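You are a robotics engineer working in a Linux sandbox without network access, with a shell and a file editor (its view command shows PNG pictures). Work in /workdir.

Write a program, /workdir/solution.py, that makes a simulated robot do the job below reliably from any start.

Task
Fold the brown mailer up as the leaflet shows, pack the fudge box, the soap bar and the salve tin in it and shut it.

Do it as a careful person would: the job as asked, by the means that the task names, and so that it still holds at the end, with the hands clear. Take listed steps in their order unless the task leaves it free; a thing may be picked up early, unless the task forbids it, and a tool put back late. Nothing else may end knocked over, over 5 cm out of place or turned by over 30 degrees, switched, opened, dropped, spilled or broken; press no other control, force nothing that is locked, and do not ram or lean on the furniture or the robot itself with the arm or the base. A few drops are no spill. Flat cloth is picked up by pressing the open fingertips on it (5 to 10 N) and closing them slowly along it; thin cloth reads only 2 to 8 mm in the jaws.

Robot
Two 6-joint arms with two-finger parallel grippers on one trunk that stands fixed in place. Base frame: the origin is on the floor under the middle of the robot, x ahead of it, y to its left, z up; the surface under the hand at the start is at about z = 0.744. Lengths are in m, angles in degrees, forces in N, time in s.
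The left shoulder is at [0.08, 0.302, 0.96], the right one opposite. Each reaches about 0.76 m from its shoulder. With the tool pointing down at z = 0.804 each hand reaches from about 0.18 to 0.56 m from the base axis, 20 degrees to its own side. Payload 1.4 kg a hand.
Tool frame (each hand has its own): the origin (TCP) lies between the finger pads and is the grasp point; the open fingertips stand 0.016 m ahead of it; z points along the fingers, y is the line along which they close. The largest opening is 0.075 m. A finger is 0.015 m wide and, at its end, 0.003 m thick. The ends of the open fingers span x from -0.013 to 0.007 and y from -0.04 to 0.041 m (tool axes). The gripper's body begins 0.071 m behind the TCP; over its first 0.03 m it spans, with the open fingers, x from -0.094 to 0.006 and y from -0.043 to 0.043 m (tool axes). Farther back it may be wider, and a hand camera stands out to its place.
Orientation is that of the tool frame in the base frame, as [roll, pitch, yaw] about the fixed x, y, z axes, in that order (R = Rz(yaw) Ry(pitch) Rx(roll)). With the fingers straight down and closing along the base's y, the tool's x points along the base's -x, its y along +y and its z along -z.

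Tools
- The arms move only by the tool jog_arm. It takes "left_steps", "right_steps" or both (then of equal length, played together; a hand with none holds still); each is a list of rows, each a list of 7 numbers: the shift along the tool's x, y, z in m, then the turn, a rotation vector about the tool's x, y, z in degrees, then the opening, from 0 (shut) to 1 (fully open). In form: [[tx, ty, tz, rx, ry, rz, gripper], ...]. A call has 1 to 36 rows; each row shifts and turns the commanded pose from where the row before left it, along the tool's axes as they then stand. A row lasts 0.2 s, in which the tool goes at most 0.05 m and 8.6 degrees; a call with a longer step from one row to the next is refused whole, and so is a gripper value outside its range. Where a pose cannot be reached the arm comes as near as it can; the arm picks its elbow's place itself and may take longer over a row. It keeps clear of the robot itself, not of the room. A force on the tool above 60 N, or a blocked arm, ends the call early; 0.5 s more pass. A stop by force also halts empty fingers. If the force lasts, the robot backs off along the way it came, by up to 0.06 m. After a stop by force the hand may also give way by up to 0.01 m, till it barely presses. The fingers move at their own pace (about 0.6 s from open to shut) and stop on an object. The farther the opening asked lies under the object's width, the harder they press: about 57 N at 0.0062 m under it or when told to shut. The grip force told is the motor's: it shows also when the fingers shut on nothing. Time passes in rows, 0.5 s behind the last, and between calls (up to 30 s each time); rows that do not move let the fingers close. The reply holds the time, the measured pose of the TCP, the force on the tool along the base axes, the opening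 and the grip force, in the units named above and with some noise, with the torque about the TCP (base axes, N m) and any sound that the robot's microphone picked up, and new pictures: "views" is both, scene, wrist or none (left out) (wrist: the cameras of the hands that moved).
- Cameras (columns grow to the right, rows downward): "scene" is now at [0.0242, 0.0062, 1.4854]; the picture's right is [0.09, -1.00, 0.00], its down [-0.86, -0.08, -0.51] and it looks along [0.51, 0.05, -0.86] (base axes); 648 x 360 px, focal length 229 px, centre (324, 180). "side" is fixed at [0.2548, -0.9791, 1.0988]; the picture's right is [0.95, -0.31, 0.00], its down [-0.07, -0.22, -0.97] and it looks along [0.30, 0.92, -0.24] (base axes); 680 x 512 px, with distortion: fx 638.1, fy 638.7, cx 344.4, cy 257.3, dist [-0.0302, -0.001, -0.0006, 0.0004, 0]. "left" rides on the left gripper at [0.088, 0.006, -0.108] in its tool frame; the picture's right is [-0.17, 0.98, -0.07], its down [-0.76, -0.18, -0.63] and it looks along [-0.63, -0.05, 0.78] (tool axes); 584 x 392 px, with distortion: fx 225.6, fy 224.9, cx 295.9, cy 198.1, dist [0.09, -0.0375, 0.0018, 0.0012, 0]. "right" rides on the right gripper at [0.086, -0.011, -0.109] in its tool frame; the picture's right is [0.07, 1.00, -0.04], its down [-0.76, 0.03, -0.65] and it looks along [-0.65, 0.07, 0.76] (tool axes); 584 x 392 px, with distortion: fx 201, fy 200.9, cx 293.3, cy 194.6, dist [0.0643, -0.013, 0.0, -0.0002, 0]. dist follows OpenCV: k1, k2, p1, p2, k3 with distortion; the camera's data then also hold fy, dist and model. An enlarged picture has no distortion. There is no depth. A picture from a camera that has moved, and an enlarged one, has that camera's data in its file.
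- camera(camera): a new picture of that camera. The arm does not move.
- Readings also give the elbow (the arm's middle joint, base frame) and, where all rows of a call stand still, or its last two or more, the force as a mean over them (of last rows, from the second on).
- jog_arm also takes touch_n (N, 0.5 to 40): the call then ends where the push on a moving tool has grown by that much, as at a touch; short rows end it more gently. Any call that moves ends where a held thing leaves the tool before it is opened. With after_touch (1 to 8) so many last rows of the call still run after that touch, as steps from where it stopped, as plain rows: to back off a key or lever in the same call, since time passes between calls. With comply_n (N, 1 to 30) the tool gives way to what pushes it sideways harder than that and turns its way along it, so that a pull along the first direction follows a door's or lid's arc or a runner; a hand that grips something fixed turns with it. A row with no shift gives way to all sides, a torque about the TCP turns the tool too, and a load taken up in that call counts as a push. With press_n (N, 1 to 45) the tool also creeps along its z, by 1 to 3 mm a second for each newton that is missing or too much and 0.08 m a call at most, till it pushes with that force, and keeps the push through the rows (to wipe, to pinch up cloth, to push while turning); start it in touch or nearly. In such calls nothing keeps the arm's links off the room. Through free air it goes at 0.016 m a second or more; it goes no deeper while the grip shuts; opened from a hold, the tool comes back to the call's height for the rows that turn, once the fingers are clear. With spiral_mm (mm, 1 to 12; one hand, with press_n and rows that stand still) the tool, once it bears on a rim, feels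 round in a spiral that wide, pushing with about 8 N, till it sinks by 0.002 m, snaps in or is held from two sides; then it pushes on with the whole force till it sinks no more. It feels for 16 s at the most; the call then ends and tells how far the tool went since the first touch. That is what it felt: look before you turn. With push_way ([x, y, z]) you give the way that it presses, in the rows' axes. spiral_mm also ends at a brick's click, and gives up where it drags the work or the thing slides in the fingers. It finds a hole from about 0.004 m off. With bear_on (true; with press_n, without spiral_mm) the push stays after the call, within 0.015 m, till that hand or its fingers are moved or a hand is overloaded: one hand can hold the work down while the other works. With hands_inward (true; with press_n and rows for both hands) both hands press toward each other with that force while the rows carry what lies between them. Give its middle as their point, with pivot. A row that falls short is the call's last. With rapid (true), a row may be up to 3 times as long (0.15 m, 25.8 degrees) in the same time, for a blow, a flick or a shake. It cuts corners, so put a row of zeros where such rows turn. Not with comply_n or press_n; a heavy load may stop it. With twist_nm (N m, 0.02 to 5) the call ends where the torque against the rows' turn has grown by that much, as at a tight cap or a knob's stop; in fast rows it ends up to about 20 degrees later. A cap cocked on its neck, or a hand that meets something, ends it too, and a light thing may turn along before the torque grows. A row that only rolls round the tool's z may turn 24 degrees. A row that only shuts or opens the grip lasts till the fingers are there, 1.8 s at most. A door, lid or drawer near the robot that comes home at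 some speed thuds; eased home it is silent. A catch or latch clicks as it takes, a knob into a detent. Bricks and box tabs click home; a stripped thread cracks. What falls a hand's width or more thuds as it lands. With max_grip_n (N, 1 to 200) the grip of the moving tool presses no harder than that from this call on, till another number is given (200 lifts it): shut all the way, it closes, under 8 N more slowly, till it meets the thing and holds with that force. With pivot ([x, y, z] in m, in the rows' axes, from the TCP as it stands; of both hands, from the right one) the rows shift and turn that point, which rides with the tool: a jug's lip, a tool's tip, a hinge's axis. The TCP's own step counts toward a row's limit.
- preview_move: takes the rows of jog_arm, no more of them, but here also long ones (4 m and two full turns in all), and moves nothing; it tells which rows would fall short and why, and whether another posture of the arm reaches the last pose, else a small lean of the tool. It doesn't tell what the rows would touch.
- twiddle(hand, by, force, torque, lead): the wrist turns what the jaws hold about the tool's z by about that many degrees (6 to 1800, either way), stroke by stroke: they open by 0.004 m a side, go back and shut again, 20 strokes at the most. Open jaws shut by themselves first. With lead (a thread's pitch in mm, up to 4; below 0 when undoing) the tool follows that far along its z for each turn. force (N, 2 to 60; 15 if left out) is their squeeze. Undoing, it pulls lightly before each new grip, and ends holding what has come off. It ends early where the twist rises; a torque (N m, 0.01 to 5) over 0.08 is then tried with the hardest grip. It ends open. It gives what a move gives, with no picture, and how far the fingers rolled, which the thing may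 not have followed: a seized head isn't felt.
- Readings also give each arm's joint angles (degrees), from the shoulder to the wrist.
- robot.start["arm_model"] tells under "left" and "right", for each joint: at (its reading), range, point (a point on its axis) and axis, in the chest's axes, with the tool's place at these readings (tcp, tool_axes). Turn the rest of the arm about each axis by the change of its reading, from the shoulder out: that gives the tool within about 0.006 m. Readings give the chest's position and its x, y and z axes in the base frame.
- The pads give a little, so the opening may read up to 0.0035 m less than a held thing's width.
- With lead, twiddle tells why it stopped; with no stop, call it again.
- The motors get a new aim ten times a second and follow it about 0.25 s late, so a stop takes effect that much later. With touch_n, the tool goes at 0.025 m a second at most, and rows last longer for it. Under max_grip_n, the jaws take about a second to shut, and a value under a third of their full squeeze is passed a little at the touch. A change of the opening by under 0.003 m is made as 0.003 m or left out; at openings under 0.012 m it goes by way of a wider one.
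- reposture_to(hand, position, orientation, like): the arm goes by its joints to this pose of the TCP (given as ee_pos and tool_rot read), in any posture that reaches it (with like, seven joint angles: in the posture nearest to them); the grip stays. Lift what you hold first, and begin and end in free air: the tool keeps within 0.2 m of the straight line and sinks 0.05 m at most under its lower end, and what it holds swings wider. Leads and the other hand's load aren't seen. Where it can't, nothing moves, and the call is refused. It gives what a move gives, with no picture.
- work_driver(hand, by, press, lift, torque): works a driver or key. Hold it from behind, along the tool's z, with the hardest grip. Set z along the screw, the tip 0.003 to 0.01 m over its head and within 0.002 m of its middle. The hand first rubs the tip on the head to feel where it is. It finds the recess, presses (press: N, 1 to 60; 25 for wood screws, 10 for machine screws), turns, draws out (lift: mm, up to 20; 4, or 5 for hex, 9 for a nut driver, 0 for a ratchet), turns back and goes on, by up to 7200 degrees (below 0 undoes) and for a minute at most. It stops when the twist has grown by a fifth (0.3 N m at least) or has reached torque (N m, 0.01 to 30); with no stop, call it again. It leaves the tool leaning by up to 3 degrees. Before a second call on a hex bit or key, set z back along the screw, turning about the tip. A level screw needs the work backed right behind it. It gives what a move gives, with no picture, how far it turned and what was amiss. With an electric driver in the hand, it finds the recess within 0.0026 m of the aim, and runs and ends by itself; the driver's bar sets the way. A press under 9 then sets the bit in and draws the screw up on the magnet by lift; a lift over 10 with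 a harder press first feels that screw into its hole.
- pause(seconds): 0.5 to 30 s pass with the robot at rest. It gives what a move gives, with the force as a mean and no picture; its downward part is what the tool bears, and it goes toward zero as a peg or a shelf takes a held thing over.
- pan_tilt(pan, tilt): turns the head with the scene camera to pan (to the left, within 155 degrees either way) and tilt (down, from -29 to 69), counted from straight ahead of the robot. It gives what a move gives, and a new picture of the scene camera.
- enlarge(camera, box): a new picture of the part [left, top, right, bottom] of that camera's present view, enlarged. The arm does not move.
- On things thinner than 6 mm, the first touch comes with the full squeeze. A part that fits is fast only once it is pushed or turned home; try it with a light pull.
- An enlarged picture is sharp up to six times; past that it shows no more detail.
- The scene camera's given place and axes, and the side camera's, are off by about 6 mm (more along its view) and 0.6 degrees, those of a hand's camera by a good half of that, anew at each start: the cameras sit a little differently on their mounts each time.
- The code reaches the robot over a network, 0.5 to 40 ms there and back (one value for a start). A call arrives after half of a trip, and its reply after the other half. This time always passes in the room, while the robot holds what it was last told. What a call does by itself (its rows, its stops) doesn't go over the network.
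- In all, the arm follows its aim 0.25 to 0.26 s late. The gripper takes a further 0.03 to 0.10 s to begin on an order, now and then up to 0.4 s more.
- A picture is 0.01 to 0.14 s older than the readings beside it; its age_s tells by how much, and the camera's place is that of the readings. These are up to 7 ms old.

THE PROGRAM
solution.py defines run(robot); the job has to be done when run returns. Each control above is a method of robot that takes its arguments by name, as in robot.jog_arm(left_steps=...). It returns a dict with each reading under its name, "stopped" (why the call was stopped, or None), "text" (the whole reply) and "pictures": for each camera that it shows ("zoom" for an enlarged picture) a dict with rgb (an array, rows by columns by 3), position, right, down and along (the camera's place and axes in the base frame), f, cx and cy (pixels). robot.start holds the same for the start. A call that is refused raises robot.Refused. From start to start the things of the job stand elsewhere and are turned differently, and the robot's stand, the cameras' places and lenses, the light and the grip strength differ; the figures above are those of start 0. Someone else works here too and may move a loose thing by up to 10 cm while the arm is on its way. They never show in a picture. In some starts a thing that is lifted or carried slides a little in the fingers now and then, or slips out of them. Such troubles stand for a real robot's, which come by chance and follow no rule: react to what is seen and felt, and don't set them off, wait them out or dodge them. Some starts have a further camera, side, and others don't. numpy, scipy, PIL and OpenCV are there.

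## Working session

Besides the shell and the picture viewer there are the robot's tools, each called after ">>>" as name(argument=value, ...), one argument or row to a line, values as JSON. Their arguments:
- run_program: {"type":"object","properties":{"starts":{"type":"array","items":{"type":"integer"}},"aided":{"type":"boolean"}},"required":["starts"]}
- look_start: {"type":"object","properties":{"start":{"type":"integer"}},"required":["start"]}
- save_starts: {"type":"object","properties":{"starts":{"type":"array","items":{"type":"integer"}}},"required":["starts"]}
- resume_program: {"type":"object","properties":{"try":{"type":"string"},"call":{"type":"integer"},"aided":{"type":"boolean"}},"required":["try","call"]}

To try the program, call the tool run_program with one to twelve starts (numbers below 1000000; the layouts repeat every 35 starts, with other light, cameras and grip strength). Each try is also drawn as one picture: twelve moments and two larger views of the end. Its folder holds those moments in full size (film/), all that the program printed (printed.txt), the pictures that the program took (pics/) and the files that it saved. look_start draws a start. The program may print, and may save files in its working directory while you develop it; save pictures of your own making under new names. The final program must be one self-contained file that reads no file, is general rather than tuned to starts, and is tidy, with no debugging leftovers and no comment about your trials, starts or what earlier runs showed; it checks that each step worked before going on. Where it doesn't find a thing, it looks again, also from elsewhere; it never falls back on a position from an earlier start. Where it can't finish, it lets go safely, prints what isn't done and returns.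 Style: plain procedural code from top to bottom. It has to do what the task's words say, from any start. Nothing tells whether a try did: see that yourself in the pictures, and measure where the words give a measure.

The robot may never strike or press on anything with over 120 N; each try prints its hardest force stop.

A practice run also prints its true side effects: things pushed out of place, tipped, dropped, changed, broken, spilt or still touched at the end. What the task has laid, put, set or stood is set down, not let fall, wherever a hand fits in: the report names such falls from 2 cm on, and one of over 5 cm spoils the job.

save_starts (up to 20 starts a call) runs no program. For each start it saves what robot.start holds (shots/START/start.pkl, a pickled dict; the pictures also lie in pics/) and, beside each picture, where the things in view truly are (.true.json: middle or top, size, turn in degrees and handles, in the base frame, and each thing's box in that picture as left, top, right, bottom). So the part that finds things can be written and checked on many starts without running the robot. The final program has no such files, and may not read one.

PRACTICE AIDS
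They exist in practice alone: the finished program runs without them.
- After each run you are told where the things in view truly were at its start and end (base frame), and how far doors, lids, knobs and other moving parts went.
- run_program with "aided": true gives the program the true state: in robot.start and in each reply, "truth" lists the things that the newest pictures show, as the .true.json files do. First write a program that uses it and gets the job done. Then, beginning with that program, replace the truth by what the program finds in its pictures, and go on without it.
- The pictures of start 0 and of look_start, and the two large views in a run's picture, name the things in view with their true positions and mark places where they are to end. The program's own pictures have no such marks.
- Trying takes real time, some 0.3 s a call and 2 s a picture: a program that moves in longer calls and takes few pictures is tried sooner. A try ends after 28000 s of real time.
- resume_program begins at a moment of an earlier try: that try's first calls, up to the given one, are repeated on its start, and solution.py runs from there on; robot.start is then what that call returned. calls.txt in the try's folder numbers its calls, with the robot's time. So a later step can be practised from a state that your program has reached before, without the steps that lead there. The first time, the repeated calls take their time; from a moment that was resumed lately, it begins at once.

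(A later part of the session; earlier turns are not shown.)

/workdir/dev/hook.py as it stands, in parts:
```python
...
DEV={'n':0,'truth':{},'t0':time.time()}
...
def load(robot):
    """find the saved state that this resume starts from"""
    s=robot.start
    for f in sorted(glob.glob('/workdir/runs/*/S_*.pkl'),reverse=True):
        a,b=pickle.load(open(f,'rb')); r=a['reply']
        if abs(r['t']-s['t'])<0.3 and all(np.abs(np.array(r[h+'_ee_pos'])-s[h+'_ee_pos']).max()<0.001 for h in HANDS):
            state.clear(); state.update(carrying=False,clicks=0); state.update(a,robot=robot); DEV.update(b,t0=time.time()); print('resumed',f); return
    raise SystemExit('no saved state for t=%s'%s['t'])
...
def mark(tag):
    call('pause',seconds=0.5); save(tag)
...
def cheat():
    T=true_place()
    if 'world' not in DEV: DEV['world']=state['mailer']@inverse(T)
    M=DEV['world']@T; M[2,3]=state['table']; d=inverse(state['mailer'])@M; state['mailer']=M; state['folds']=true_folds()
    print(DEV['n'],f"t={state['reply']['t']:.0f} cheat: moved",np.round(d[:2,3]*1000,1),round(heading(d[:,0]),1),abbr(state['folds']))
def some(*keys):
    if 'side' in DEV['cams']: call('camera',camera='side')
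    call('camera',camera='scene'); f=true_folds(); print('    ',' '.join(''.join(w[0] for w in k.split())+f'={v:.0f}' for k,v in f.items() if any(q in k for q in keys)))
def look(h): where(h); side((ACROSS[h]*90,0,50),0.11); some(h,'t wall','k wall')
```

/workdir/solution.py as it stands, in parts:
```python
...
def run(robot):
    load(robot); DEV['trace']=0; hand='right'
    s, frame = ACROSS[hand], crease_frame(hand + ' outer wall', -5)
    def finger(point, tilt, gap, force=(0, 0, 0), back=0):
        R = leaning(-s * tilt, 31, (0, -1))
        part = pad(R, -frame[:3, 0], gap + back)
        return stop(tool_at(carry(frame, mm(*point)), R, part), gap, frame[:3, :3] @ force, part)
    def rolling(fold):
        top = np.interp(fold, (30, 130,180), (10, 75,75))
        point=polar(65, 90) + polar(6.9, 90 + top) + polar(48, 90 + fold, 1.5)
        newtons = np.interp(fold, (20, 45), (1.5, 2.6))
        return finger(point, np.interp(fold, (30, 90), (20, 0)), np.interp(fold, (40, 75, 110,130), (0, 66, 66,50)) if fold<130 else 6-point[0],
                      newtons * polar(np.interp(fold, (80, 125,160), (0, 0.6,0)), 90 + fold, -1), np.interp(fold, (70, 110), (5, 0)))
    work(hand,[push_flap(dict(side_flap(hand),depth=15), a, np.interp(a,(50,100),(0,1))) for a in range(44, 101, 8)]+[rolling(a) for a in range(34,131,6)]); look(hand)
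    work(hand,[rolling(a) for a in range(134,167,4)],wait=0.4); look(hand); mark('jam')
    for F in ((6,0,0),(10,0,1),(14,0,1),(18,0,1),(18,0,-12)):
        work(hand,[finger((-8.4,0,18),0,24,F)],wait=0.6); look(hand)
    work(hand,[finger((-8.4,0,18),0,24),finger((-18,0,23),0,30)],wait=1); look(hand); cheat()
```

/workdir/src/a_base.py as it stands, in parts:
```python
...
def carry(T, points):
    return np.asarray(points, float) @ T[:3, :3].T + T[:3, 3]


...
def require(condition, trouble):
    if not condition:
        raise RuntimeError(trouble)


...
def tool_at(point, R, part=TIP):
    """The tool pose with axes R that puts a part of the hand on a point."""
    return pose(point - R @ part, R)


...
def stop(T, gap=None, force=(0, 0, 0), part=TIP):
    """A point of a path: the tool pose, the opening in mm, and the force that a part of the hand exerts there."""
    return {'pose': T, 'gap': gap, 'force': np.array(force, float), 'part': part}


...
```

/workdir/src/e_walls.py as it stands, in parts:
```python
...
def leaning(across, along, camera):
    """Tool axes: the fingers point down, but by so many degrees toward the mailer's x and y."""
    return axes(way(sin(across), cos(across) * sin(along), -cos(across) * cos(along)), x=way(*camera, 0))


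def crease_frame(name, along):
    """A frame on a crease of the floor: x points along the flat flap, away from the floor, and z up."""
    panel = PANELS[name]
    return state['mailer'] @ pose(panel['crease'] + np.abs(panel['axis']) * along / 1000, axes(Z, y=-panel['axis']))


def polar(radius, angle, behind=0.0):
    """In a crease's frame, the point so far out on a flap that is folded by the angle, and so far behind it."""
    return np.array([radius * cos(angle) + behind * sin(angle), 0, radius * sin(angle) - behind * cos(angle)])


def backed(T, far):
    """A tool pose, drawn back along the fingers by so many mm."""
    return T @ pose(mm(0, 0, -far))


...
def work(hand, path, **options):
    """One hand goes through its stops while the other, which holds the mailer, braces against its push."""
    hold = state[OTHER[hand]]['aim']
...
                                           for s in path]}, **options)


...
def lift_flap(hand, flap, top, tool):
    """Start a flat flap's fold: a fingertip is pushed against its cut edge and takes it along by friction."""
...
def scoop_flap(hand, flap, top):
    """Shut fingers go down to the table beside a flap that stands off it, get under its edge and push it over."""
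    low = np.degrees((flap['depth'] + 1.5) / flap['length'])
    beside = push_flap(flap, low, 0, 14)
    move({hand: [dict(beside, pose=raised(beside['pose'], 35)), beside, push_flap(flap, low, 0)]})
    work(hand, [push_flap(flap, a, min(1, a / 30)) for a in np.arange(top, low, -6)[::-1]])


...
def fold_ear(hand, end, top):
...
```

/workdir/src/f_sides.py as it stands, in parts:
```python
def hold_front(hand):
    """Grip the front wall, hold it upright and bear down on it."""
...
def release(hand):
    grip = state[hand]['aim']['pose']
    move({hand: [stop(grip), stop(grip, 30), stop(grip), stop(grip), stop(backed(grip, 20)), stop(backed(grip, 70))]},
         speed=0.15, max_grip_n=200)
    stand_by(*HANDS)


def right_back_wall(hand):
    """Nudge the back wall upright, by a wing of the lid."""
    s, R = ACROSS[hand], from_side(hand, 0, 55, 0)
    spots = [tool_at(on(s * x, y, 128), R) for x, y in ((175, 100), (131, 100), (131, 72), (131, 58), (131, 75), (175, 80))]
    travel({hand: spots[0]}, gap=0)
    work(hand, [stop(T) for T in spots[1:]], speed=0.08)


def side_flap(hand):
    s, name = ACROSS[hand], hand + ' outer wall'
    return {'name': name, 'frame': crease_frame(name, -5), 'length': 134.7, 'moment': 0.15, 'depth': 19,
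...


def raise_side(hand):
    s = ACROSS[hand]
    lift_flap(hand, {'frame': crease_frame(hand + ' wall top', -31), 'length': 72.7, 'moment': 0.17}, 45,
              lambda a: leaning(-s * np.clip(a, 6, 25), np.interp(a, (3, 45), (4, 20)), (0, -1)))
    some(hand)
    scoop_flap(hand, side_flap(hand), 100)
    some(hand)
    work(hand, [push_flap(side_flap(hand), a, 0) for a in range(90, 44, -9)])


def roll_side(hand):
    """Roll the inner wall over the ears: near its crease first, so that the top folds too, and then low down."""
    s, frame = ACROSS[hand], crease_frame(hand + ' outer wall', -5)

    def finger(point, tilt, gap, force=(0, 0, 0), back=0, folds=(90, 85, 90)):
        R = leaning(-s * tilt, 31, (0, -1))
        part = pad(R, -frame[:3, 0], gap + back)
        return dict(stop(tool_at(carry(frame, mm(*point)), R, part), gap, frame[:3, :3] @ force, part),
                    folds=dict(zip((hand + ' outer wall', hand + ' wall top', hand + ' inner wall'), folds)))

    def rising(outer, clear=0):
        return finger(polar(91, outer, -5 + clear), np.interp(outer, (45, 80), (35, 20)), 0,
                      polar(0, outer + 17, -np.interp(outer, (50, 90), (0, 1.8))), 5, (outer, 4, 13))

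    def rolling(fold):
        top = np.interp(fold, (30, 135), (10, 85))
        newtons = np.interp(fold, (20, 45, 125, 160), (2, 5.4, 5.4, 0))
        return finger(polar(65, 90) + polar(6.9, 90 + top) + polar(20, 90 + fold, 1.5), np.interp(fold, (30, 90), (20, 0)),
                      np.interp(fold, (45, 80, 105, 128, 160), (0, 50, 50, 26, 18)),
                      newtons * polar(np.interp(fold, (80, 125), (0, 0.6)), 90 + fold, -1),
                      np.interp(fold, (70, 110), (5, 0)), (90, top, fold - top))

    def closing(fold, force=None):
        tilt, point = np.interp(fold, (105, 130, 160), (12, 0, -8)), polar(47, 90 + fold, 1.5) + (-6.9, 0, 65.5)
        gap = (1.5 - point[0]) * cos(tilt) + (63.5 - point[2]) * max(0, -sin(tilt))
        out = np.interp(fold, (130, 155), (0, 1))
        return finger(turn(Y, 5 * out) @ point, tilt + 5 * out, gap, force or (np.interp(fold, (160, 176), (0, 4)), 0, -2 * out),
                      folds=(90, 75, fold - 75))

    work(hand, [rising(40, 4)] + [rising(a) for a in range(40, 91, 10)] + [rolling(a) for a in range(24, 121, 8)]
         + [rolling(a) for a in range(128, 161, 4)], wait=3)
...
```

>>> resume_program(
  try="077_start8",
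  call=179,
  aided=true,
)

```text
start 8: the program crashed; ended at 344 s after 28 calls; force stops 0; side effects: farm box front is still touched; farm box right side is still touched; farm box right inner is still touched; picture: runs/079_start8/film.png
truly, at the start (base frame, m): brown mailer middle [0.368, 0.042, 0.74], turned 1.0 degrees; fudge box middle [0.269, 0.498, 0.75], turned 164.0 degrees; brown mailer inside top [0.368, 0.046, 0.742], turned 1.0 degrees; soap bar middle [0.511, 0.309, 0.749], turned 45.0 degrees; salve tin middle [0.492, -0.259, 0.748], turned 139.0 degrees; brown mailer left front ear middle [0.248, -0.05, 0.74], turned to -0.0 degrees (shut 90.0, open 0.0); brown mailer left outer wall middle [0.237, 0.04, 0.74], turned to -0.0 degrees (shut 90.0, open 0.0); brown mailer front wall middle [0.369, -0.049, 0.74], turned to 0.0 degrees (shut 90.0, open 0.0); brown mailer left wall top middle [0.201, 0.039, 0.74], turned to -0.0 degrees (shut 90.0, open 0.0); brown mailer left inner wall middle [0.166, 0.038, 0.74], turned to -0.0 degrees (shut 90.0, open 0.0); brown mailer left back ear middle [0.245, 0.13, 0.74], turned to 0.0 degrees (shut 90.0, open 0.0); brown mailer lid middle [0.364, 0.223, 0.74], turned to -0.0 degrees (shut 90.0, open 0.0); brown mailer back wall middle [0.366, 0.134, 0.74], turned to -0.0 degrees (shut 90.0, open 0.0); brown mailer left lid wing middle [0.253, 0.222, 0.74], turned to 0.0 degrees (shut 90.0, open 0.0); brown mailer tuck flap middle [0.363, 0.31, 0.74], turned to -0.0 degrees (shut 90.0, open 0.0); brown mailer right front ear middle [0.491, -0.046, 0.74], turned to -0.0 degrees (shut 90.0, open 0.0)
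truly, at the end (base frame, m): brown mailer middle [0.395, -0.011, 0.742], turned -91.0 degrees; fudge box middle [0.269, 0.498, 0.75], turned 164.0 degrees; brown mailer inside top [0.399, -0.011, 0.743], turned -91.0 degrees; soap bar middle [0.525, 0.309, 0.749], turned 51.0 degrees; salve tin middle [0.486, -0.271, 0.748], turned 142.0 degrees; brown mailer right front ear middle [0.362, -0.105, 0.773], turned to 89.5 degrees (shut 90.0, open 0.0); brown mailer right inner wall middle [0.394, -0.094, 0.777], turned to 79.5 degrees (shut 90.0, open 0.0); brown mailer right outer wall middle [0.394, -0.11, 0.775], turned to 89.0 degrees (shut 90.0, open 0.0); brown mailer right wall top middle [0.394, -0.106, 0.808], turned to 85.0 degrees (shut 90.0, open 0.0); brown mailer left front ear middle [0.365, 0.087, 0.771], turned to 85.4 degrees (shut 90.0, open 0.0); brown mailer right back ear middle [0.429, -0.106, 0.776], turned to 89.4 degrees (shut 90.0, open 0.0); brown mailer front wall middle [0.337, -0.01, 0.774], turned to 90.9 degrees (shut 90.0, open 0.0); brown mailer left outer wall middle [0.398, 0.12, 0.741], turned to 0.6 degrees (shut 90.0, open 0.0); brown mailer left back ear middle [0.433, 0.087, 0.774], turned to 82.2 degrees (shut 90.0, open 0.0); brown mailer back wall middle [0.457, -0.012, 0.774], turned to 85.3 degrees (shut 90.0, open 0.0); brown mailer left wall top middle [0.398, 0.156, 0.741], turned to 0.0 degrees (shut 90.0, open 0.0)
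truly, parts that move: brown mailer left front ear turns from 90 (shut) to 0 (open) degrees: -0 at the start, -0 to 85.4 on the way, 85.4 at the end; brown mailer left outer wall turns from 90 (shut) to 0 (open) degrees: -0 at the start, -0 to 0.6 on the way, 0.6 at the end; brown mailer front wall turns from 90 (shut) to 0 (open) degrees: 0 at the start, 0 to 90.9 on the way, 90.9 at the end; brown mailer left wall top turns from 90 (shut) to 0 (open) degrees: -0 at the start, -0 to -0 on the way, 0 at the end; brown mailer left inner wall turns from 90 (shut) to 0 (open) degrees: -0 at the start, -0 to -0 on the way, -0 at the end; brown mailer left back ear turns from 90 (shut) to 0 (open) degrees: 0 at the start, 0 to 82.3 on the way, 82.2 at the end; brown mailer lid turns from 90 (shut) to 0 (open) degrees: -0 at the start, -0 to -0 on the way, -0 at the end; brown mailer back wall turns from 90 (shut) to 0 (open) degrees: -0 at the start, -0 to 85.3 on the way, 85.3 at the end
resumed /workdir/runs/077_start8/S_r.pkl
180  right at [55.9 -9.3 35.1] err [ 2.  -4.3 -3.5] F [ 0.3  1.4 -2.1] gap 50.4 q [ 40.  24. 125.   7. 109.  36.]
     fw=91 lwt=0 bw=85 rfe=90 rbe=89 rw=1 row=88 rwt=94 riw=42
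184  right at [77.7 -9.3 22.3] err [-0.8 -4.3  0.3] F [ 2.9  1.3 -2.6] gap 26.5 q [ 39.  25. 128.   3. 107.  34.]
     fw=91 lwt=0 bw=85 rfe=90 rbe=90 rw=1 row=89 rwt=95 riw=68
SAVED jam at call 188 t=335 real=30
189  right at [ 80.4 -10.   22.2] err [-9.5 -5.   2.7] F [10.7  1.1 -0.8] gap 24.4 q [ 38.  25. 130.   0. 106.  34.]
     fw=91 lwt=0 bw=85 rfe=90 rbe=89 rw=1 row=89 rwt=94 riw=68
193  right at [ 82.5 -11.8  21. ] err [-7.4 -6.8  1.5] F [13.5  2.1 -2. ] gap 24.4 q [ 38.  25. 130.   0. 106.  34.]
     fw=91 lwt=0 bw=85 rfe=90 rbe=89 rw=1 row=89 rwt=94 riw=69
197  right at [ 84.2 -13.   19.8] err [-5.7 -8.   0.3] F [16.2  3.2 -2.4] gap 24.6 q [ 38.  25. 130.   1. 106.  34.]
     fw=91 lwt=0 bw=85 rfe=90 rbe=89 rw=1 row=89 rwt=94 riw=69
201  right at [ 89.8 -15.9  18.9] err [ -0.1 -10.9  -0.6] F [19.5  3.4 -2.6] gap 24.8 q [ 37.  24. 130.   2. 106.  34.]
     fw=91 lwt=0 bw=85 rfe=90 rbe=89 rw=1 row=89 rwt=83 riw=84
205 NOTE ["right hand out of reach, approached as far as the arm can: row 2 (row 2: the arm would meet the robot's body; short by 0.004 m and 1.0 degrees)"] None
Traceback (most recent call last):
  File "solution.py", line 18, in run
    work(hand,[finger((-8.4,0,18),0,24,F)],wait=0.6); look(hand)
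    ~~~~^^^^^^^^^^^^^^^^^^^^^^^^^^^^^^^^^^^^^^^^^^^^
  File "/workdir/src/e_walls.py", line 52, in work
    return move({hand: path, OTHER[hand]: [dict(hold, force=hold['force'] * Z - 0.75 * s['force'] * (1, 1, 0))
  File "<string>", line 60, in move
  File "/workdir/src/a_base.py", line 259, in move
    require(flap_gave, 'an arm was stopped on its way')
    ~~~~~~~^^^^^^^^^^^^^^^^^^^^^^^^^^^^^^^^^^^^^^^^^^^^
  File "/workdir/src/a_base.py", line 95, in require
    raise RuntimeError(trouble)
RuntimeError: an arm was stopped on its way
```

```bash
cd /workdir && cp solution.py dev/s_roll1.py && python3 - <<'EOF'
p='solution.py'; s=open(p).read()
s=s[:s.index("    work(hand,[push_flap")]
s+='''    work(hand,[finger((-19,0,21),-10,31,(3,0,0))],wait=0.4,spin=20); look(hand)
    work(hand,[finger((-5,0,23),-10,0,(1,0,0))],wait=0.6,max_grip_n=40); look(hand)
    for a in (-5,0,5):
        work(hand,[finger((-4,0,25),a,0,(1,0,0))],wait=0.6,spin=15); look(hand)
    for a in (6,12,18):
        work(hand,[finger((-3.5,0,25),-a,0,(a/3,0,-8))],wait=0.6,spin=15); look(hand)
    work(hand,[finger((-3.5,0,23),0,0),finger((-18,0,23),0,30)],wait=1); look(hand)
'''
open(p,'w').write(s)
EOF
```

```text
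(no output)
```

>>> resume_program(
  try="079_start8",
  call=188,
  aided=true,
)

```text
start 8: the program ran to its end; ended at 353 s after 36 calls; force stops 0; side effects: farm box front is still touched; picture: runs/080_start8/film.png
truly, at the start (base frame, m): brown mailer middle [0.368, 0.042, 0.74], turned 1.0 degrees; fudge box middle [0.269, 0.498, 0.75], turned 164.0 degrees; brown mailer inside top [0.368, 0.046, 0.742], turned 1.0 degrees; soap bar middle [0.511, 0.309, 0.749], turned 45.0 degrees; salve tin middle [0.492, -0.259, 0.748], turned 139.0 degrees; brown mailer left front ear middle [0.248, -0.05, 0.74], turned to -0.0 degrees (shut 90.0, open 0.0); brown mailer left outer wall middle [0.237, 0.04, 0.74], turned to -0.0 degrees (shut 90.0, open 0.0); brown mailer front wall middle [0.369, -0.049, 0.74], turned to 0.0 degrees (shut 90.0, open 0.0); brown mailer left wall top middle [0.201, 0.039, 0.74], turned to -0.0 degrees (shut 90.0, open 0.0); brown mailer left inner wall middle [0.166, 0.038, 0.74], turned to -0.0 degrees (shut 90.0, open 0.0); brown mailer left back ear middle [0.245, 0.13, 0.74], turned to 0.0 degrees (shut 90.0, open 0.0); brown mailer lid middle [0.364, 0.223, 0.74], turned to -0.0 degrees (shut 90.0, open 0.0); brown mailer back wall middle [0.366, 0.134, 0.74], turned to -0.0 degrees (shut 90.0, open 0.0); brown mailer left lid wing middle [0.253, 0.222, 0.74], turned to 0.0 degrees (shut 90.0, open 0.0); brown mailer tuck flap middle [0.363, 0.31, 0.74], turned to -0.0 degrees (shut 90.0, open 0.0); brown mailer right front ear middle [0.491, -0.046, 0.74], turned to -0.0 degrees (shut 90.0, open 0.0)
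truly, at the end (base frame, m): brown mailer middle [0.397, -0.011, 0.74], turned -91.0 degrees; fudge box middle [0.269, 0.498, 0.75], turned 164.0 degrees; brown mailer inside top [0.401, -0.011, 0.742], turned -91.0 degrees; soap bar middle [0.525, 0.309, 0.749], turned 51.0 degrees; salve tin middle [0.486, -0.271, 0.748], turned 142.0 degrees; brown mailer right front ear middle [0.363, -0.105, 0.771], turned to 89.5 degrees (shut 90.0, open 0.0); brown mailer right outer wall middle [0.395, -0.109, 0.773], turned to 89.7 degrees (shut 90.0, open 0.0); brown mailer right inner wall middle [0.395, -0.102, 0.775], turned to 99.5 degrees (shut 90.0, open 0.0); brown mailer right wall top middle [0.395, -0.106, 0.806], turned to 79.7 degrees (shut 90.0, open 0.0); brown mailer left front ear middle [0.366, 0.087, 0.771], turned to 85.4 degrees (shut 90.0, open 0.0); brown mailer right back ear middle [0.429, -0.106, 0.772], turned to 89.5 degrees (shut 90.0, open 0.0); brown mailer front wall middle [0.338, -0.01, 0.773], turned to 90.7 degrees (shut 90.0, open 0.0); brown mailer left back ear middle [0.432, 0.087, 0.772], turned to 82.2 degrees (shut 90.0, open 0.0); brown mailer left outer wall middle [0.399, 0.12, 0.741], turned to 0.3 degrees (shut 90.0, open 0.0); brown mailer right lid wing middle [0.459, -0.123, 0.863], turned to 0.7 degrees (shut 90.0, open 0.0); brown mailer back wall middle [0.457, -0.011, 0.773], turned to 88.0 degrees (shut 90.0, open 0.0)
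truly, parts that move: brown mailer left front ear turns from 90 (shut) to 0 (open) degrees: -0 at the start, -0 to 85.4 on the way, 85.4 at the end; brown mailer left outer wall turns from 90 (shut) to 0 (open) degrees: -0 at the start, -0 to 0.3 on the way, 0.3 at the end; brown mailer front wall turns from 90 (shut) to 0 (open) degrees: 0 at the start, 0 to 90.9 on the way, 90.7 at the end; brown mailer left wall top turns from 90 (shut) to 0 (open) degrees: -0 at the start, -0 to -0 on the way, 0 at the end; brown mailer left inner wall turns from 90 (shut) to 0 (open) degrees: -0 at the start, -0 to -0 on the way, -0 at the end; brown mailer left back ear turns from 90 (shut) to 0 (open) degrees: 0 at the start, 0 to 82.3 on the way, 82.2 at the end; brown mailer lid turns from 90 (shut) to 0 (open) degrees: -0 at the start, -0 to -0 on the way, -0 at the end; brown mailer back wall turns from 90 (shut) to 0 (open) degrees: -0 at the start, -0 to 88 on the way, 88 at the end
resumed /workdir/runs/079_start8/S_jam.pkl
189  right at [80.8 -7.9 23.2] err [ 1.5 -2.9  0.7] F [ 1.1  1.2 -1.7] gap 31.1 q [ 42.  30. 119.  16. 117.  36.]
     fw=90 lwt=0 bw=85 rfe=90 rbe=89 rw=1 row=89 rwt=80 riw=88
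193  right at [96.4 -7.5 26.7] err [ 3.1 -2.5  2.2] F [-4.6  2.9 -4.1] gap 14.7 q [ 42.  30. 119.  16. 117.  37.]
     fw=90 lwt=0 bw=85 rfe=90 rbe=90 rw=1 row=90 rwt=68 riw=112
197  right at [94.8 -7.2 27.1] err [ 0.5 -2.2  0.6] F [-1.6 -0.2 -0.5] gap 9.4 q [ 40.  26. 124.   9. 112.  36.]
     fw=90 lwt=0 bw=85 rfe=90 rbe=90 rw=1 row=90 rwt=61 riw=119
201  right at [95.9 -6.2 26.8] err [ 1.6 -1.2  0.3] F [ 3.2 -1.5  0.1] gap 8.3 q [ 38.  25. 128.   3. 108.  34.]
     fw=91 lwt=0 bw=85 rfe=90 rbe=90 rw=1 row=90 rwt=60 riw=120
205  right at [95.9 -6.6 27.5] err [ 1.6 -1.6  1. ] F [ 8.8 -2.5  1.9] gap 9.4 q [ 37.  23. 131.  -2. 104.  32.]
     fw=91 lwt=0 bw=85 rfe=90 rbe=90 rw=1 row=90 rwt=59 riw=120
209  right at [ 95.2 -10.5  23.9] err [ 0.4 -5.5 -2.6] F [ -5.2   4.1 -10.7] gap 9.7 q [ 40.  27. 123.  10. 111.  36.]
     fw=91 lwt=0 bw=85 rfe=90 rbe=90 rw=1 row=90 rwt=65 riw=114
213  right at [ 97.7 -11.5  24.2] err [ 2.9 -6.5 -2.3] F [-5.2  4.6 -9.2] gap 15.0 q [ 42.  30. 118.  18. 117.  38.]
     fw=91 lwt=0 bw=85 rfe=90 rbe=90 rw=1 row=90 rwt=79 riw=101
217 NOTE ['heard: click, click'] None
217  right at [ 99.5 -12.5  24.6] err [ 4.7 -7.5 -1.9] F [ -5.9   5.  -10.4] gap 19.8 q [ 44.  35. 111.  27. 120.  39.]
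     fw=91 lwt=0 bw=85 rfe=90 rbe=90 rw=1 row=90 rwt=81 riw=99
221  right at [82.1 -7.  23.6] err [ 1.8 -2.  -0.9] F [ 1.4 -1.   0.9] gap 30.6 q [ 38.  25. 129.   2. 108.  34.]
     fw=91 lwt=0 bw=88 rfe=90 rbe=90 rw=1 row=90 rwt=80 riw=100
```

```bash
cd /workdir
python3 - <<'EOF'
p='src/f_sides.py'; s=open(p).read()
s=s[:s.index("def side_flap(hand):")]+'''def raise_side(hand):
    s, name = ACROSS[hand], hand + ' outer wall'
    lift_flap(hand, {'frame': crease_frame(hand + ' wall top', -31), 'length': 72.7, 'moment': 0.17}, 45,
              lambda a: leaning(-s * np.clip(a, 6, 25), np.interp(a, (3, 45), (4, 20)), (0, -1)))
    some(hand)
    scoop_flap(hand, {'name': name, 'frame': crease_frame(name, -3), 'length': 134.7, 'moment': 0.15, 'depth': 16,
                      'tool': lambda a: leaning(-s * np.interp(a, (50, 100), (27, 20)), 31, (0, -1))}, 100)
    some(hand, 'k wall')


def side_stop(hand, point, tilt, gap, force=(0, 0, 0), back=0):
    """The stop that puts the inner fingertip on a point, given in the frame of the side's floor crease."""
    frame, R = crease_frame(hand + ' outer wall', -3), leaning(-ACROSS[hand] * tilt, 31, (0, -1))
    part = pad(R, -frame[:3, 0], gap + back)
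    return stop(tool_at(carry(frame, mm(*point)), R, part), gap, frame[:3, :3] @ force, part)


def roll_side(hand):
    """One finger rolls the inner wall over the ears and down, while the other keeps the outer wall up."""
    path = []
    for fold in [*range(34, 131, 6), *range(134, 167, 4)]:
        point = polar(65, 90) + polar(6.9, np.interp(fold, (30, 130), (100, 155))) + polar(47, 90 + fold, 1.5)
        pull = np.interp(fold, (80, 125, 160), (0, 0.6, 0))
        path.append(side_stop(hand, point, np.interp(fold, (30, 90), (20, 0)),
                              np.interp(fold, (40, 75, 110, 130), (0, 66, 66, 6 - point[0])),
                              np.interp(fold, (20, 45), (1.5, 2.6)) * polar(pull, 90 + fold, -1),
                              np.interp(fold, (70, 110), (5, 0))))
    work(hand, path + [side_stop(hand, (-19, 0, 21), -a, 26 + a / 2, (3, 0, 0)) for a in (3, 7, 10)], wait=0.2)
    look(hand)
    work(hand, [side_stop(hand, (-5, 0, 23), -10, 0, (1, 0, 0))], wait=0.8, max_grip_n=40)
    look(hand)


def latch_side(hand):
    """Pinch the double wall and rock the hand, which drives the tabs into their slots; then press them home."""
    before = state['clicks']
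    for _ in range(3):
        work(hand, [side_stop(hand, (-4, 0, 25), -a, 0, (a / 3, 0, -min(a, 8))) for a in (5, 0, 0, 3, 6, 9, 12, 14, 16)],
             wait=1)
        look(hand)
        if state['clicks'] > before:
            break
        work(hand, [side_stop(hand, (-8, 0, 23), -a, 12 + a * 0.7, (2, 0, 0)) for a in (16, 8, 0)])
    free = side_stop(hand, (-20, 0, 25), 0, 34)
    work(hand, [side_stop(hand, (-12, 0, 25), -14, 30), free, stop(backed(free['pose'], 65)),
                side_stop(hand, (-4, 0, 80), 0, 0)] + [side_stop(hand, (-4, 0, z), 0, 0) for z in (78, 76, 73)]
         + [side_stop(hand, (-4, 0, 69), 0, 0, (0, 0, -f)) for f in (3, 8, 14)], speed=0.12, wait=1.2, max_grip_n=200)
    look(hand)
    work(hand, [side_stop(hand, (-4, 0, 69), 0, 0), stop(backed(side_stop(hand, (-4, 0, 69), 0, 0)['pose'], 40))])
    require(state['clicks'] > before, f'the tabs of the {hand} wall did not click home')
'''
open(p,'w').write(s)
EOF
cat > solution.py <<'EOF'
exec(open('/workdir/dev/hook.py').read())
def run(robot):
    load(robot); DEV['trace']=0
    cheat(); hold_front('right'); cheat()
    fold_ear('left','front',142); fold_ear('left','back',152)
    release('right'); cheat(); hold_front('left'); cheat()
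    fold_ear('right','front',142); fold_ear('right','back',152)
    right_back_wall('right'); cheat(); mark('ears')
    raise_side('right'); roll_side('right'); latch_side('right'); release('left'); cheat(); hold_front('right'); cheat(); mark('one')
    raise_side('left'); roll_side('left'); latch_side('left'); release('right'); cheat(); mark('box')
EOF
```

```text
(no output)
```

>>> resume_program(
  try="058_start8",
  call=125,
  aided=true,
)

```text
start 8: the program crashed; ended at 354 s after 79 calls; force stops 0; side effects: farm box front is still touched; picture: runs/081_start8/film.png
truly, at the start (base frame, m): brown mailer middle [0.368, 0.042, 0.74], turned 1.0 degrees; fudge box middle [0.269, 0.498, 0.75], turned 164.0 degrees; brown mailer inside top [0.368, 0.046, 0.742], turned 1.0 degrees; soap bar middle [0.511, 0.309, 0.749], turned 45.0 degrees; salve tin middle [0.492, -0.259, 0.748], turned 139.0 degrees; brown mailer left front ear middle [0.248, -0.05, 0.74], turned to -0.0 degrees (shut 90.0, open 0.0); brown mailer left outer wall middle [0.237, 0.04, 0.74], turned to -0.0 degrees (shut 90.0, open 0.0); brown mailer front wall middle [0.369, -0.049, 0.74], turned to 0.0 degrees (shut 90.0, open 0.0); brown mailer left wall top middle [0.201, 0.039, 0.74], turned to -0.0 degrees (shut 90.0, open 0.0); brown mailer left inner wall middle [0.166, 0.038, 0.74], turned to -0.0 degrees (shut 90.0, open 0.0); brown mailer left back ear middle [0.245, 0.13, 0.74], turned to 0.0 degrees (shut 90.0, open 0.0); brown mailer lid middle [0.364, 0.223, 0.74], turned to -0.0 degrees (shut 90.0, open 0.0); brown mailer back wall middle [0.366, 0.134, 0.74], turned to -0.0 degrees (shut 90.0, open 0.0); brown mailer left lid wing middle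 [0.253, 0.222, 0.74], turned to 0.0 degrees (shut 90.0, open 0.0); brown mailer tuck flap middle [0.363, 0.31, 0.74], turned to -0.0 degrees (shut 90.0, open 0.0); brown mailer right front ear middle [0.491, -0.046, 0.74], turned to -0.0 degrees (shut 90.0, open 0.0)
truly, at the end (base frame, m): brown mailer middle [0.395, -0.006, 0.74], turned -91.0 degrees; fudge box middle [0.269, 0.498, 0.75], turned 164.0 degrees; brown mailer inside top [0.399, -0.006, 0.742], turned -91.0 degrees; soap bar middle [0.525, 0.309, 0.749], turned 51.0 degrees; salve tin middle [0.486, -0.271, 0.748], turned 142.0 degrees; brown mailer left front ear middle [0.364, 0.091, 0.771], turned to 85.7 degrees (shut 90.0, open 0.0); brown mailer right inner wall middle [0.394, -0.122, 0.81], turned to 70.4 degrees (shut 90.0, open 0.0); brown mailer front wall middle [0.337, -0.005, 0.773], turned to 90.8 degrees (shut 90.0, open 0.0); brown mailer right front ear middle [0.362, -0.102, 0.771], turned to 87.2 degrees (shut 90.0, open 0.0); brown mailer right wall top middle [0.394, -0.149, 0.791], turned to 33.5 degrees (shut 90.0, open 0.0); brown mailer left outer wall middle [0.397, 0.125, 0.741], turned to 0.7 degrees (shut 90.0, open 0.0); brown mailer right outer wall middle [0.394, -0.127, 0.764], turned to 47.1 degrees (shut 90.0, open 0.0); brown mailer left back ear middle [0.433, 0.089, 0.774], turned to 88.2 degrees (shut 90.0, open 0.0); brown mailer right lid wing middle [0.464, -0.118, 0.863], turned to 6.0 degrees (shut 90.0, open 0.0); brown mailer right back ear middle [0.431, -0.104, 0.774], turned to 83.1 degrees (shut 90.0, open 0.0); brown mailer left wall top middle [0.397, 0.161, 0.741], turned to 0.0 degrees (shut 90.0, open 0.0)
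truly, parts that move: brown mailer left front ear turns from 90 (shut) to 0 (open) degrees: -0 at the start, -43 to 149.4 on the way, 85.7 at the end; brown mailer left outer wall turns from 90 (shut) to 0 (open) degrees: -0 at the start, -0 to 0.7 on the way, 0.7 at the end; brown mailer front wall turns from 90 (shut) to 0 (open) degrees: 0 at the start, 0 to 91.4 on the way, 90.8 at the end; brown mailer left wall top turns from 90 (shut) to 0 (open) degrees: -0 at the start, -0 to -0 on the way, 0 at the end; brown mailer left inner wall turns from 90 (shut) to 0 (open) degrees: -0 at the start, -0 to -0 on the way, 0 at the end; brown mailer left back ear turns from 90 (shut) to 0 (open) degrees: 0 at the start, -36.6 to 152.8 on the way, 88.2 at the end; brown mailer lid turns from 90 (shut) to 0 (open) degrees: -0 at the start, -0.9 to -0 on the way, -0.4 at the end; brown mailer back wall turns from 90 (shut) to 0 (open) degrees: -0 at the start, -0 to 92.3 on the way, 82.3 at the end
86 fw=91 lbe=88 bw=81 t=15 rfe=-43 rbe=-37
149 t=264 cheat: moved [ 0.5 -1. ] -0.2 lfe=86 fw=91 lbe=88 bw=81 t=15 rfe=-43 rbe=-37
     fw=91 lwt=0 bw=81 rfe=151 rwt=-0
     fw=90 lwt=0 bw=80 rbe=151 rwt=-0
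164 t=304 cheat: moved [-1.2 -0.5] -0.0 lfe=86 fw=91 lbe=88 bw=92 t=15 rfe=87 rbe=87
SAVED ears at call 165 t=306 real=217
169 45 46 right at [213.7 -34.3  53.8] err [-2.  -3.3  2. ] F [-6.  -0.9 -3.8] gap 75.0 q [  7.   9. 139.  10.  67.  16.]
     rfe=87 rbe=87 rw=1 row=0 rwt=5 riw=12
     bw=92 rfe=89 rbe=87 rw=6 row=67 rwt=14 riw=24
177  right at [68.  -6.3 28.7] err [-11.3  -3.3   6.2] F [ 2.1  2.1 -5.2] gap 30.8 q [ 43.  29. 118.  16. 116.  36.]
     fw=91 lwt=0 bw=80 rfe=90 rbe=89 rw=6 row=89 rwt=55 riw=107
181  right at [88.7 -4.7 32.1] err [-4.6 -1.7  7.6] F [-1.   3.2 -7.5] gap 13.8 q [ 43.  29. 118.  16. 117.  37.]
     fw=91 lwt=0 bw=80 rfe=90 rbe=90 rw=6 row=90 rwt=57 riw=122
185  right at [90.8 -8.6 29.2] err [-3.5 -5.6  2.7] F [ -3.5   4.4 -12.9] gap 17.0 q [ 44.  33. 112.  24. 119.  38.]
     fw=91 lwt=0 bw=80 rfe=90 rbe=90 rw=6 row=90 rwt=60 riw=120
190  right at [ 91.6 -11.1  24.4] err [-2.7 -8.1 -2.1] F [-4.3  3.9 -9.6] gap 17.5 q [ 44.  33. 113.  24. 118.  39.]
     fw=91 lwt=0 bw=82 rfe=90 rbe=90 rw=6 row=90 rwt=62 riw=117
195  right at [ 93.  -12.9  22.7] err [-1.3 -9.9 -3.8] F [ -4.8   4.4 -10. ] gap 17.7 q [ 44.  33. 113.  24. 118.  39.]
     fw=91 lwt=0 bw=82 rfe=90 rbe=90 rw=6 row=90 rwt=64 riw=116
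200  right at [ 95.3 -10.   69.9] err [ 1.  -7.  -0.6] F [ -0.5   0.5 -16.6] gap 0.0 q [ 38.  17. 125.  15. 108.  34.]
     fw=91 lwt=0 bw=82 rfe=87 rbe=83 rw=6 row=47 rwt=37 riw=81
Traceback (most recent call last):
  File "solution.py", line 9, in run
    raise_side('right'); roll_side('right'); latch_side('right'); release('left'); cheat(); hold_front('right'); cheat(); mark('one')
                                             ~~~~~~~~~~^^^^^^^^^
  File "/workdir/src/f_sides.py", line 76, in latch_side
    require(state['clicks'] > before, f'the tabs of the {hand} wall did not click home')
    ~~~~~~~^^^^^^^^^^^^^^^^^^^^^^^^^^^^^^^^^^^^^^^^^^^^^^^^^^^^^^^^^^^^^^^^^^^^^^^^^^^^^
  File "/workdir/src/a_base.py", line 95, in require
    raise RuntimeError(trouble)
RuntimeError: the tabs of the right wall did not click home
```

```bash
cd /workdir && head -24 $(ls -d runs/* | tail -1)/printed.txt | cut -c1-200
```

```text
resumed /workdir/runs/058_start8/S_B.pkl
126 t=213 cheat: moved [0. 0.] 0.0 lfe=-43 fw=90 lbe=-37 bw=90 t=15 rfe=-43 rbe=-37
130 t=219 cheat: moved [-0.3 -2. ] -0.3 lfe=-43 fw=91 lbe=-37 bw=90 t=15 rfe=-43 rbe=-37
     lfe=149 fw=91 lwt=0 bw=90 rwt=-0
     fw=91 lwt=0 lbe=153 bw=81 rwt=-0
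145 t=257 cheat: moved [1.4 0.6] -0.2 lfe=86 fw=91 lbe=88 bw=81 t=15 rfe=-43 rbe=-37
149 t=264 cheat: moved [ 0.5 -1. ] -0.2 lfe=86 fw=91 lbe=88 bw=81 t=15 rfe=-43 rbe=-37
     fw=91 lwt=0 bw=81 rfe=151 rwt=-0
     fw=90 lwt=0 bw=80 rbe=151 rwt=-0
164 t=304 cheat: moved [-1.2 -0.5] -0.0 lfe=86 fw=91 lbe=88 bw=92 t=15 rfe=87 rbe=87
SAVED ears at call 165 t=306 real=217
169 45 46 right at [213.7 -34.3  53.8] err [-2.  -3.3  2. ] F [-6.  -0.9 -3.8] gap 75.0 q [  7.   9. 139.  10.  67.  16.]
     rfe=87 rbe=87 rw=1 row=0 rwt=5 riw=12
     bw=92 rfe=89 rbe=87 rw=6 row=67 rwt=14 riw=24
177  right at [68.  -6.3 28.7] err [-11.3  -3.3   6.2] F [ 2.1  2.1 -5.2] gap 30.8 q [ 43.  29. 118.  16. 116.  36.]
     fw=91 lwt=0 bw=80 rfe=90 rbe=89 rw=6 row=89 rwt=55 riw=107
181  right at [88.7 -4.7 32.1] err [-4.6 -1.7  7.6] F [-1.   3.2 -7.5] gap 13.8 q [ 43.  29. 118.  16. 117.  37.]
     fw=91 lwt=0 bw=80 rfe=90 rbe=90 rw=6 row=90 rwt=57 riw=122
185  right at [90.8 -8.6 29.2] err [-3.5 -5.6  2.7] F [ -3.5   4.4 -12.9] gap 17.0 q [ 44.  33. 112.  24. 119.  38.]
     fw=91 lwt=0 bw=80 rfe=90 rbe=90 rw=6 row=90 rwt=60 riw=120
190  right at [ 91.6 -11.1  24.4] err [-2.7 -8.1 -2.1] F [-4.3  3.9 -9.6] gap 17.5 q [ 44.  33. 113.  24. 118.  39.]
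     fw=91 lwt=0 bw=82 rfe=90 rbe=90 rw=6 row=90 rwt=62 riw=117
195  right at [ 93.  -12.9  22.7] err [-1.3 -9.9 -3.8] F [ -4.8   4.4 -10. ] gap 17.7 q [ 44.  33. 113.  24. 118.  39.]
     fw=91 lwt=0 bw=82 rfe=90 rbe=90 rw=6 row=90 rwt=64 riw=116
```

```bash
cd /workdir && sed -i 's/((175, 100), (131, 100), (131, 72), (131, 58), (131, 75), (175, 80))/((175, 108), (131, 108), (131, 84), (131, 77), (131, 73), (131, 71), (131, 71), (131, 71), (131, 85), (175, 90))/' src/f_sides.py
cat > solution.py <<'EOF'
exec(open('/workdir/dev/hook.py').read())
def run(robot):
    load(robot); DEV['trace']=0
    fold_ear('right','back',152) if 0 else None
    right_back_wall('right'); cheat(); mark('ears')
    raise_side('right'); roll_side('right'); latch_side('right'); release('left'); cheat(); hold_front('right'); cheat(); mark('one')
    raise_side('left'); roll_side('left'); latch_side('left'); release('right'); cheat(); mark('box')
EOF
```

```text
(no output)
```

>>> resume_program(
  try="076_start8",
  call=163,
  aided=true,
)

```text
start 8: the program ran to its end; ended at 396 s after 72 calls; force stops 0; side effects: none; picture: runs/082_start8/film.png
truly, at the start (base frame, m): brown mailer middle [0.368, 0.042, 0.74], turned 1.0 degrees; fudge box middle [0.269, 0.498, 0.75], turned 164.0 degrees; brown mailer inside top [0.368, 0.046, 0.742], turned 1.0 degrees; soap bar middle [0.511, 0.309, 0.749], turned 45.0 degrees; salve tin middle [0.492, -0.259, 0.748], turned 139.0 degrees; brown mailer left front ear middle [0.248, -0.05, 0.74], turned to -0.0 degrees (shut 90.0, open 0.0); brown mailer left outer wall middle [0.237, 0.04, 0.74], turned to -0.0 degrees (shut 90.0, open 0.0); brown mailer front wall middle [0.369, -0.049, 0.74], turned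 to 0.0 degrees (shut 90.0, open 0.0); brown mailer left wall top middle [0.201, 0.039, 0.74], turned to -0.0 degrees (shut 90.0, open 0.0); brown mailer left inner wall middle [0.166, 0.038, 0.74], turned to -0.0 degrees (shut 90.0, open 0.0); brown mailer left back ear middle [0.245, 0.13, 0.74], turned to 0.0 degrees (shut 90.0, open 0.0); brown mailer lid middle [0.364, 0.223, 0.74], turned to -0.0 degrees (shut 90.0, open 0.0); brown mailer back wall middle [0.366, 0.134, 0.74], turned to -0.0 degrees (shut 90.0, open 0.0); brown mailer left lid wing middle [0.253, 0.222, 0.74], turned to 0.0 degrees (shut 90.0, open 0.0); brown mailer tuck flap middle [0.363, 0.31, 0.74], turned to -0.0 degrees (shut 90.0, open 0.0); brown mailer right front ear middle [0.491, -0.046, 0.74], turned to -0.0 degrees (shut 90.0, open 0.0)
truly, at the end (base frame, m): brown mailer middle [0.395, -0.012, 0.74], turned -91.0 degrees; fudge box middle [0.269, 0.498, 0.75], turned 164.0 degrees; brown mailer inside top [0.399, -0.012, 0.742], turned -91.0 degrees; soap bar middle [0.525, 0.309, 0.749], turned 51.0 degrees; salve tin middle [0.486, -0.271, 0.748], turned 142.0 degrees; brown mailer left wall top middle [0.398, 0.083, 0.806], turned to 81.6 degrees (shut 90.0, open 0.0); brown mailer left lid wing middle [0.46, 0.098, 0.863], turned to 0.0 degrees (shut 90.0, open 0.0); brown mailer left outer wall middle [0.398, 0.087, 0.773], turned to 89.6 degrees (shut 90.0, open 0.0); brown mailer left front ear middle [0.365, 0.084, 0.771], turned to 89.5 degrees (shut 90.0, open 0.0); brown mailer left inner wall middle [0.398, 0.079, 0.774], turned to 97.7 degrees (shut 90.0, open 0.0); brown mailer right wall top middle [0.393, -0.107, 0.806], turned to 79.3 degrees (shut 90.0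, open 0.0); brown mailer left back ear middle [0.431, 0.082, 0.772], turned to 89.5 degrees (shut 90.0, open 0.0); brown mailer right front ear middle [0.361, -0.106, 0.771], turned to 89.5 degrees (shut 90.0, open 0.0); brown mailer right outer wall middle [0.393, -0.11, 0.773], turned to 89.7 degrees (shut 90.0, open 0.0); brown mailer right lid wing middle [0.454, -0.125, 0.863], turned to 0.3 degrees (shut 90.0, open 0.0); brown mailer right inner wall middle [0.393, -0.103, 0.775], turned to 100.0 degrees (shut 90.0, open 0.0)
truly, parts that move: brown mailer left front ear turns from 90 (shut) to 0 (open) degrees: -0 at the start, -0 to 92.9 on the way, 89.5 at the end; brown mailer left outer wall turns from 90 (shut) to 0 (open) degrees: -0 at the start, -0 to 90.5 on the way, 89.6 at the end; brown mailer front wall turns from 90 (shut) to 0 (open) degrees: 0 at the start, 0 to 90.9 on the way, 90.6 at the end; brown mailer left wall top turns from 90 (shut) to 0 (open) degrees: -0 at the start, -0 to 91.7 on the way, 81.6 at the end; brown mailer left inner wall turns from 90 (shut) to 0 (open) degrees: -0 at the start, -0 to 102.2 on the way, 97.7 at the end; brown mailer left back ear turns from 90 (shut) to 0 (open) degrees: 0 at the start, 0 to 92.5 on the way, 89.5 at the end; brown mailer lid turns from 90 (shut) to 0 (open) degrees: -0 at the start, -0.8 to -0 on the way, -0.8 at the end; brown mailer back wall turns from 90 (shut) to 0 (open) degrees: -0 at the start, -0 to 88.7 on the way, 88.2 at the end
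tart8/S_ears.pkl
166 t=306 cheat: moved [ 0.2 -0.1] -0.1 lfe=86 fw=91 lbe=82 bw=89 t=15 rfe=87 rbe=81
SAVED ears at call 167 t=307 real=19
171 45 46 right at [214.  -33.8  53.9] err [-1.8 -2.8  2. ] F [-7.1 -1.  -4.1] gap 75.0 q [  7.  10. 138.  10.  67.  15.]
     rfe=87 rbe=81 rw=0 row=0 rwt=3 riw=12
     bw=89 rfe=90 rbe=90 rw=0 row=90 rwt=10 riw=20
179  right at [79.1 -6.  23.1] err [-0.2 -3.   0.6] F [ 1.8  1.3 -0.1] gap 31.5 q [ 42.  30. 118.  15. 117.  35.]
     fw=91 lwt=0 bw=86 rfe=90 rbe=89 rw=0 row=89 rwt=88 riw=77
183  right at [96.3 -4.1 27.9] err [ 3.  -1.1  3.4] F [-3.9  1.2 -4.2] gap 14.7 q [ 42.  30. 118.  16. 117.  36.]
     fw=91 lwt=0 bw=86 rfe=90 rbe=90 rw=0 row=90 rwt=68 riw=112
187 NOTE ['heard: click, click'] None
187  right at [98.2 -9.1 24.8] err [ 3.9 -6.1 -1.7] F [-4.4  3.6 -9.5] gap 18.4 q [ 43.  34. 112.  24. 120.  39.]
     fw=91 lwt=0 bw=86 rfe=90 rbe=90 rw=0 row=90 rwt=80 riw=101
191  right at [94.1 -7.9 70.2] err [-0.2 -4.9 -0.3] F [  0.6   0.9 -18.5] gap 0.0 q [ 38.  18. 124.  14. 107.  34.]
     fw=91 lwt=0 bw=86 rfe=90 rbe=90 rw=0 row=90 rwt=79 riw=100
198 t=347 cheat: moved [-1.6 -0.8] -0.2 lfe=85 fw=91 lbe=82 bw=86 t=15 rfe=90 rbe=90 row=90 rwt=79 riw=100
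202 t=355 cheat: moved [-0.7 -0.1] -0.3 lfe=85 fw=91 lbe=82 bw=88 t=15 rfe=90 rbe=90 row=90 rwt=79 riw=100
SAVED one at call 203 t=356 real=140
207 45 57 left at [-196.1  -35.    51.9] err [19.7 -4.   0. ] F [ 2.3 -2.4  0.1] gap 75.0 q [ 10.  16. 134.   8.  64.  18.]
     lfe=85 low=-0 lwt=10 liw=6 lbe=82 lw=0
     lfe=89 low=88 lwt=20 liw=12 lbe=82 bw=88 lw=0
215  left at [-75.3  -3.5  24.1] err [ 4.  -0.5  1.6] F [-0.9  2.3 -2.4] gap 30.6 q [ 42.  34. 113.  17. 116.  36.]
     lfe=90 low=90 fw=91 lwt=92 liw=70 lbe=90 bw=88 lw=0 rwt=79
219  left at [-91.1  -2.1  27.9] err [2.2 0.9 3.4] F [ 5.   1.8 -5. ] gap 20.5 q [ 42.  34. 113.  17. 116.  36.]
     lfe=93 low=90 fw=90 lwt=71 liw=102 lbe=92 bw=88 lw=0 rwt=79
223 NOTE ['heard: click, click'] None
223  left at [-97.3  -5.3  26.7] err [-3.  -2.3  0.2] F [  4.9   4.5 -10.9] gap 18.6 q [ 43.  38. 107.  26. 120.  37.]
     lfe=90 low=90 fw=91 lwt=81 liw=99 lbe=90 bw=88 lw=0 rwt=79
227  left at [-93.1  -6.7  69.2] err [ 1.2 -3.7 -1.3] F [ -0.   -0.2 -14.8] gap 0.0 q [ 38.  22. 119.  15. 107.  33.]
     lfe=90 low=90 fw=91 lwt=82 liw=98 lbe=90 bw=88 lw=0 rwt=79
234 t=395 cheat: moved [2.5 0.2] -0.5 lfe=90 low=90 fw=91 lwt=82 liw=98 lbe=90 bw=88 t=15 rfe=90 rbe=90 row=90 rwt=79 riw=100
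SAVED box at call 235 t=396 real=253
```

```bash
cd /workdir && head -18 $(ls -d runs/* | tail -1)/printed.txt | cut -c1-200
```

```text
resumed /workdir/runs/076_start8/S_ears.pkl
166 t=306 cheat: moved [ 0.2 -0.1] -0.1 lfe=86 fw=91 lbe=82 bw=89 t=15 rfe=87 rbe=81
SAVED ears at call 167 t=307 real=19
171 45 46 right at [214.  -33.8  53.9] err [-1.8 -2.8  2. ] F [-7.1 -1.  -4.1] gap 75.0 q [  7.  10. 138.  10.  67.  15.]
     rfe=87 rbe=81 rw=0 row=0 rwt=3 riw=12
     bw=89 rfe=90 rbe=90 rw=0 row=90 rwt=10 riw=20
179  right at [79.1 -6.  23.1] err [-0.2 -3.   0.6] F [ 1.8  1.3 -0.1] gap 31.5 q [ 42.  30. 118.  15. 117.  35.]
     fw=91 lwt=0 bw=86 rfe=90 rbe=89 rw=0 row=89 rwt=88 riw=77
183  right at [96.3 -4.1 27.9] err [ 3.  -1.1  3.4] F [-3.9  1.2 -4.2] gap 14.7 q [ 42.  30. 118.  16. 117.  36.]
     fw=91 lwt=0 bw=86 rfe=90 rbe=90 rw=0 row=90 rwt=68 riw=112
187 NOTE ['heard: click, click'] None
187  right at [98.2 -9.1 24.8] err [ 3.9 -6.1 -1.7] F [-4.4  3.6 -9.5] gap 18.4 q [ 43.  34. 112.  24. 120.  39.]
     fw=91 lwt=0 bw=86 rfe=90 rbe=90 rw=0 row=90 rwt=80 riw=101
191  right at [94.1 -7.9 70.2] err [-0.2 -4.9 -0.3] F [  0.6   0.9 -18.5] gap 0.0 q [ 38.  18. 124.  14. 107.  34.]
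     fw=91 lwt=0 bw=86 rfe=90 rbe=90 rw=0 row=90 rwt=79 riw=100
198 t=347 cheat: moved [-1.6 -0.8] -0.2 lfe=85 fw=91 lbe=82 bw=86 t=15 rfe=90 rbe=90 row=90 rwt=79 riw=100
202 t=355 cheat: moved [-0.7 -0.1] -0.3 lfe=85 fw=91 lbe=82 bw=88 t=15 rfe=90 rbe=90 row=90 rwt=79 riw=100
SAVED one at call 203 t=356 real=140
```

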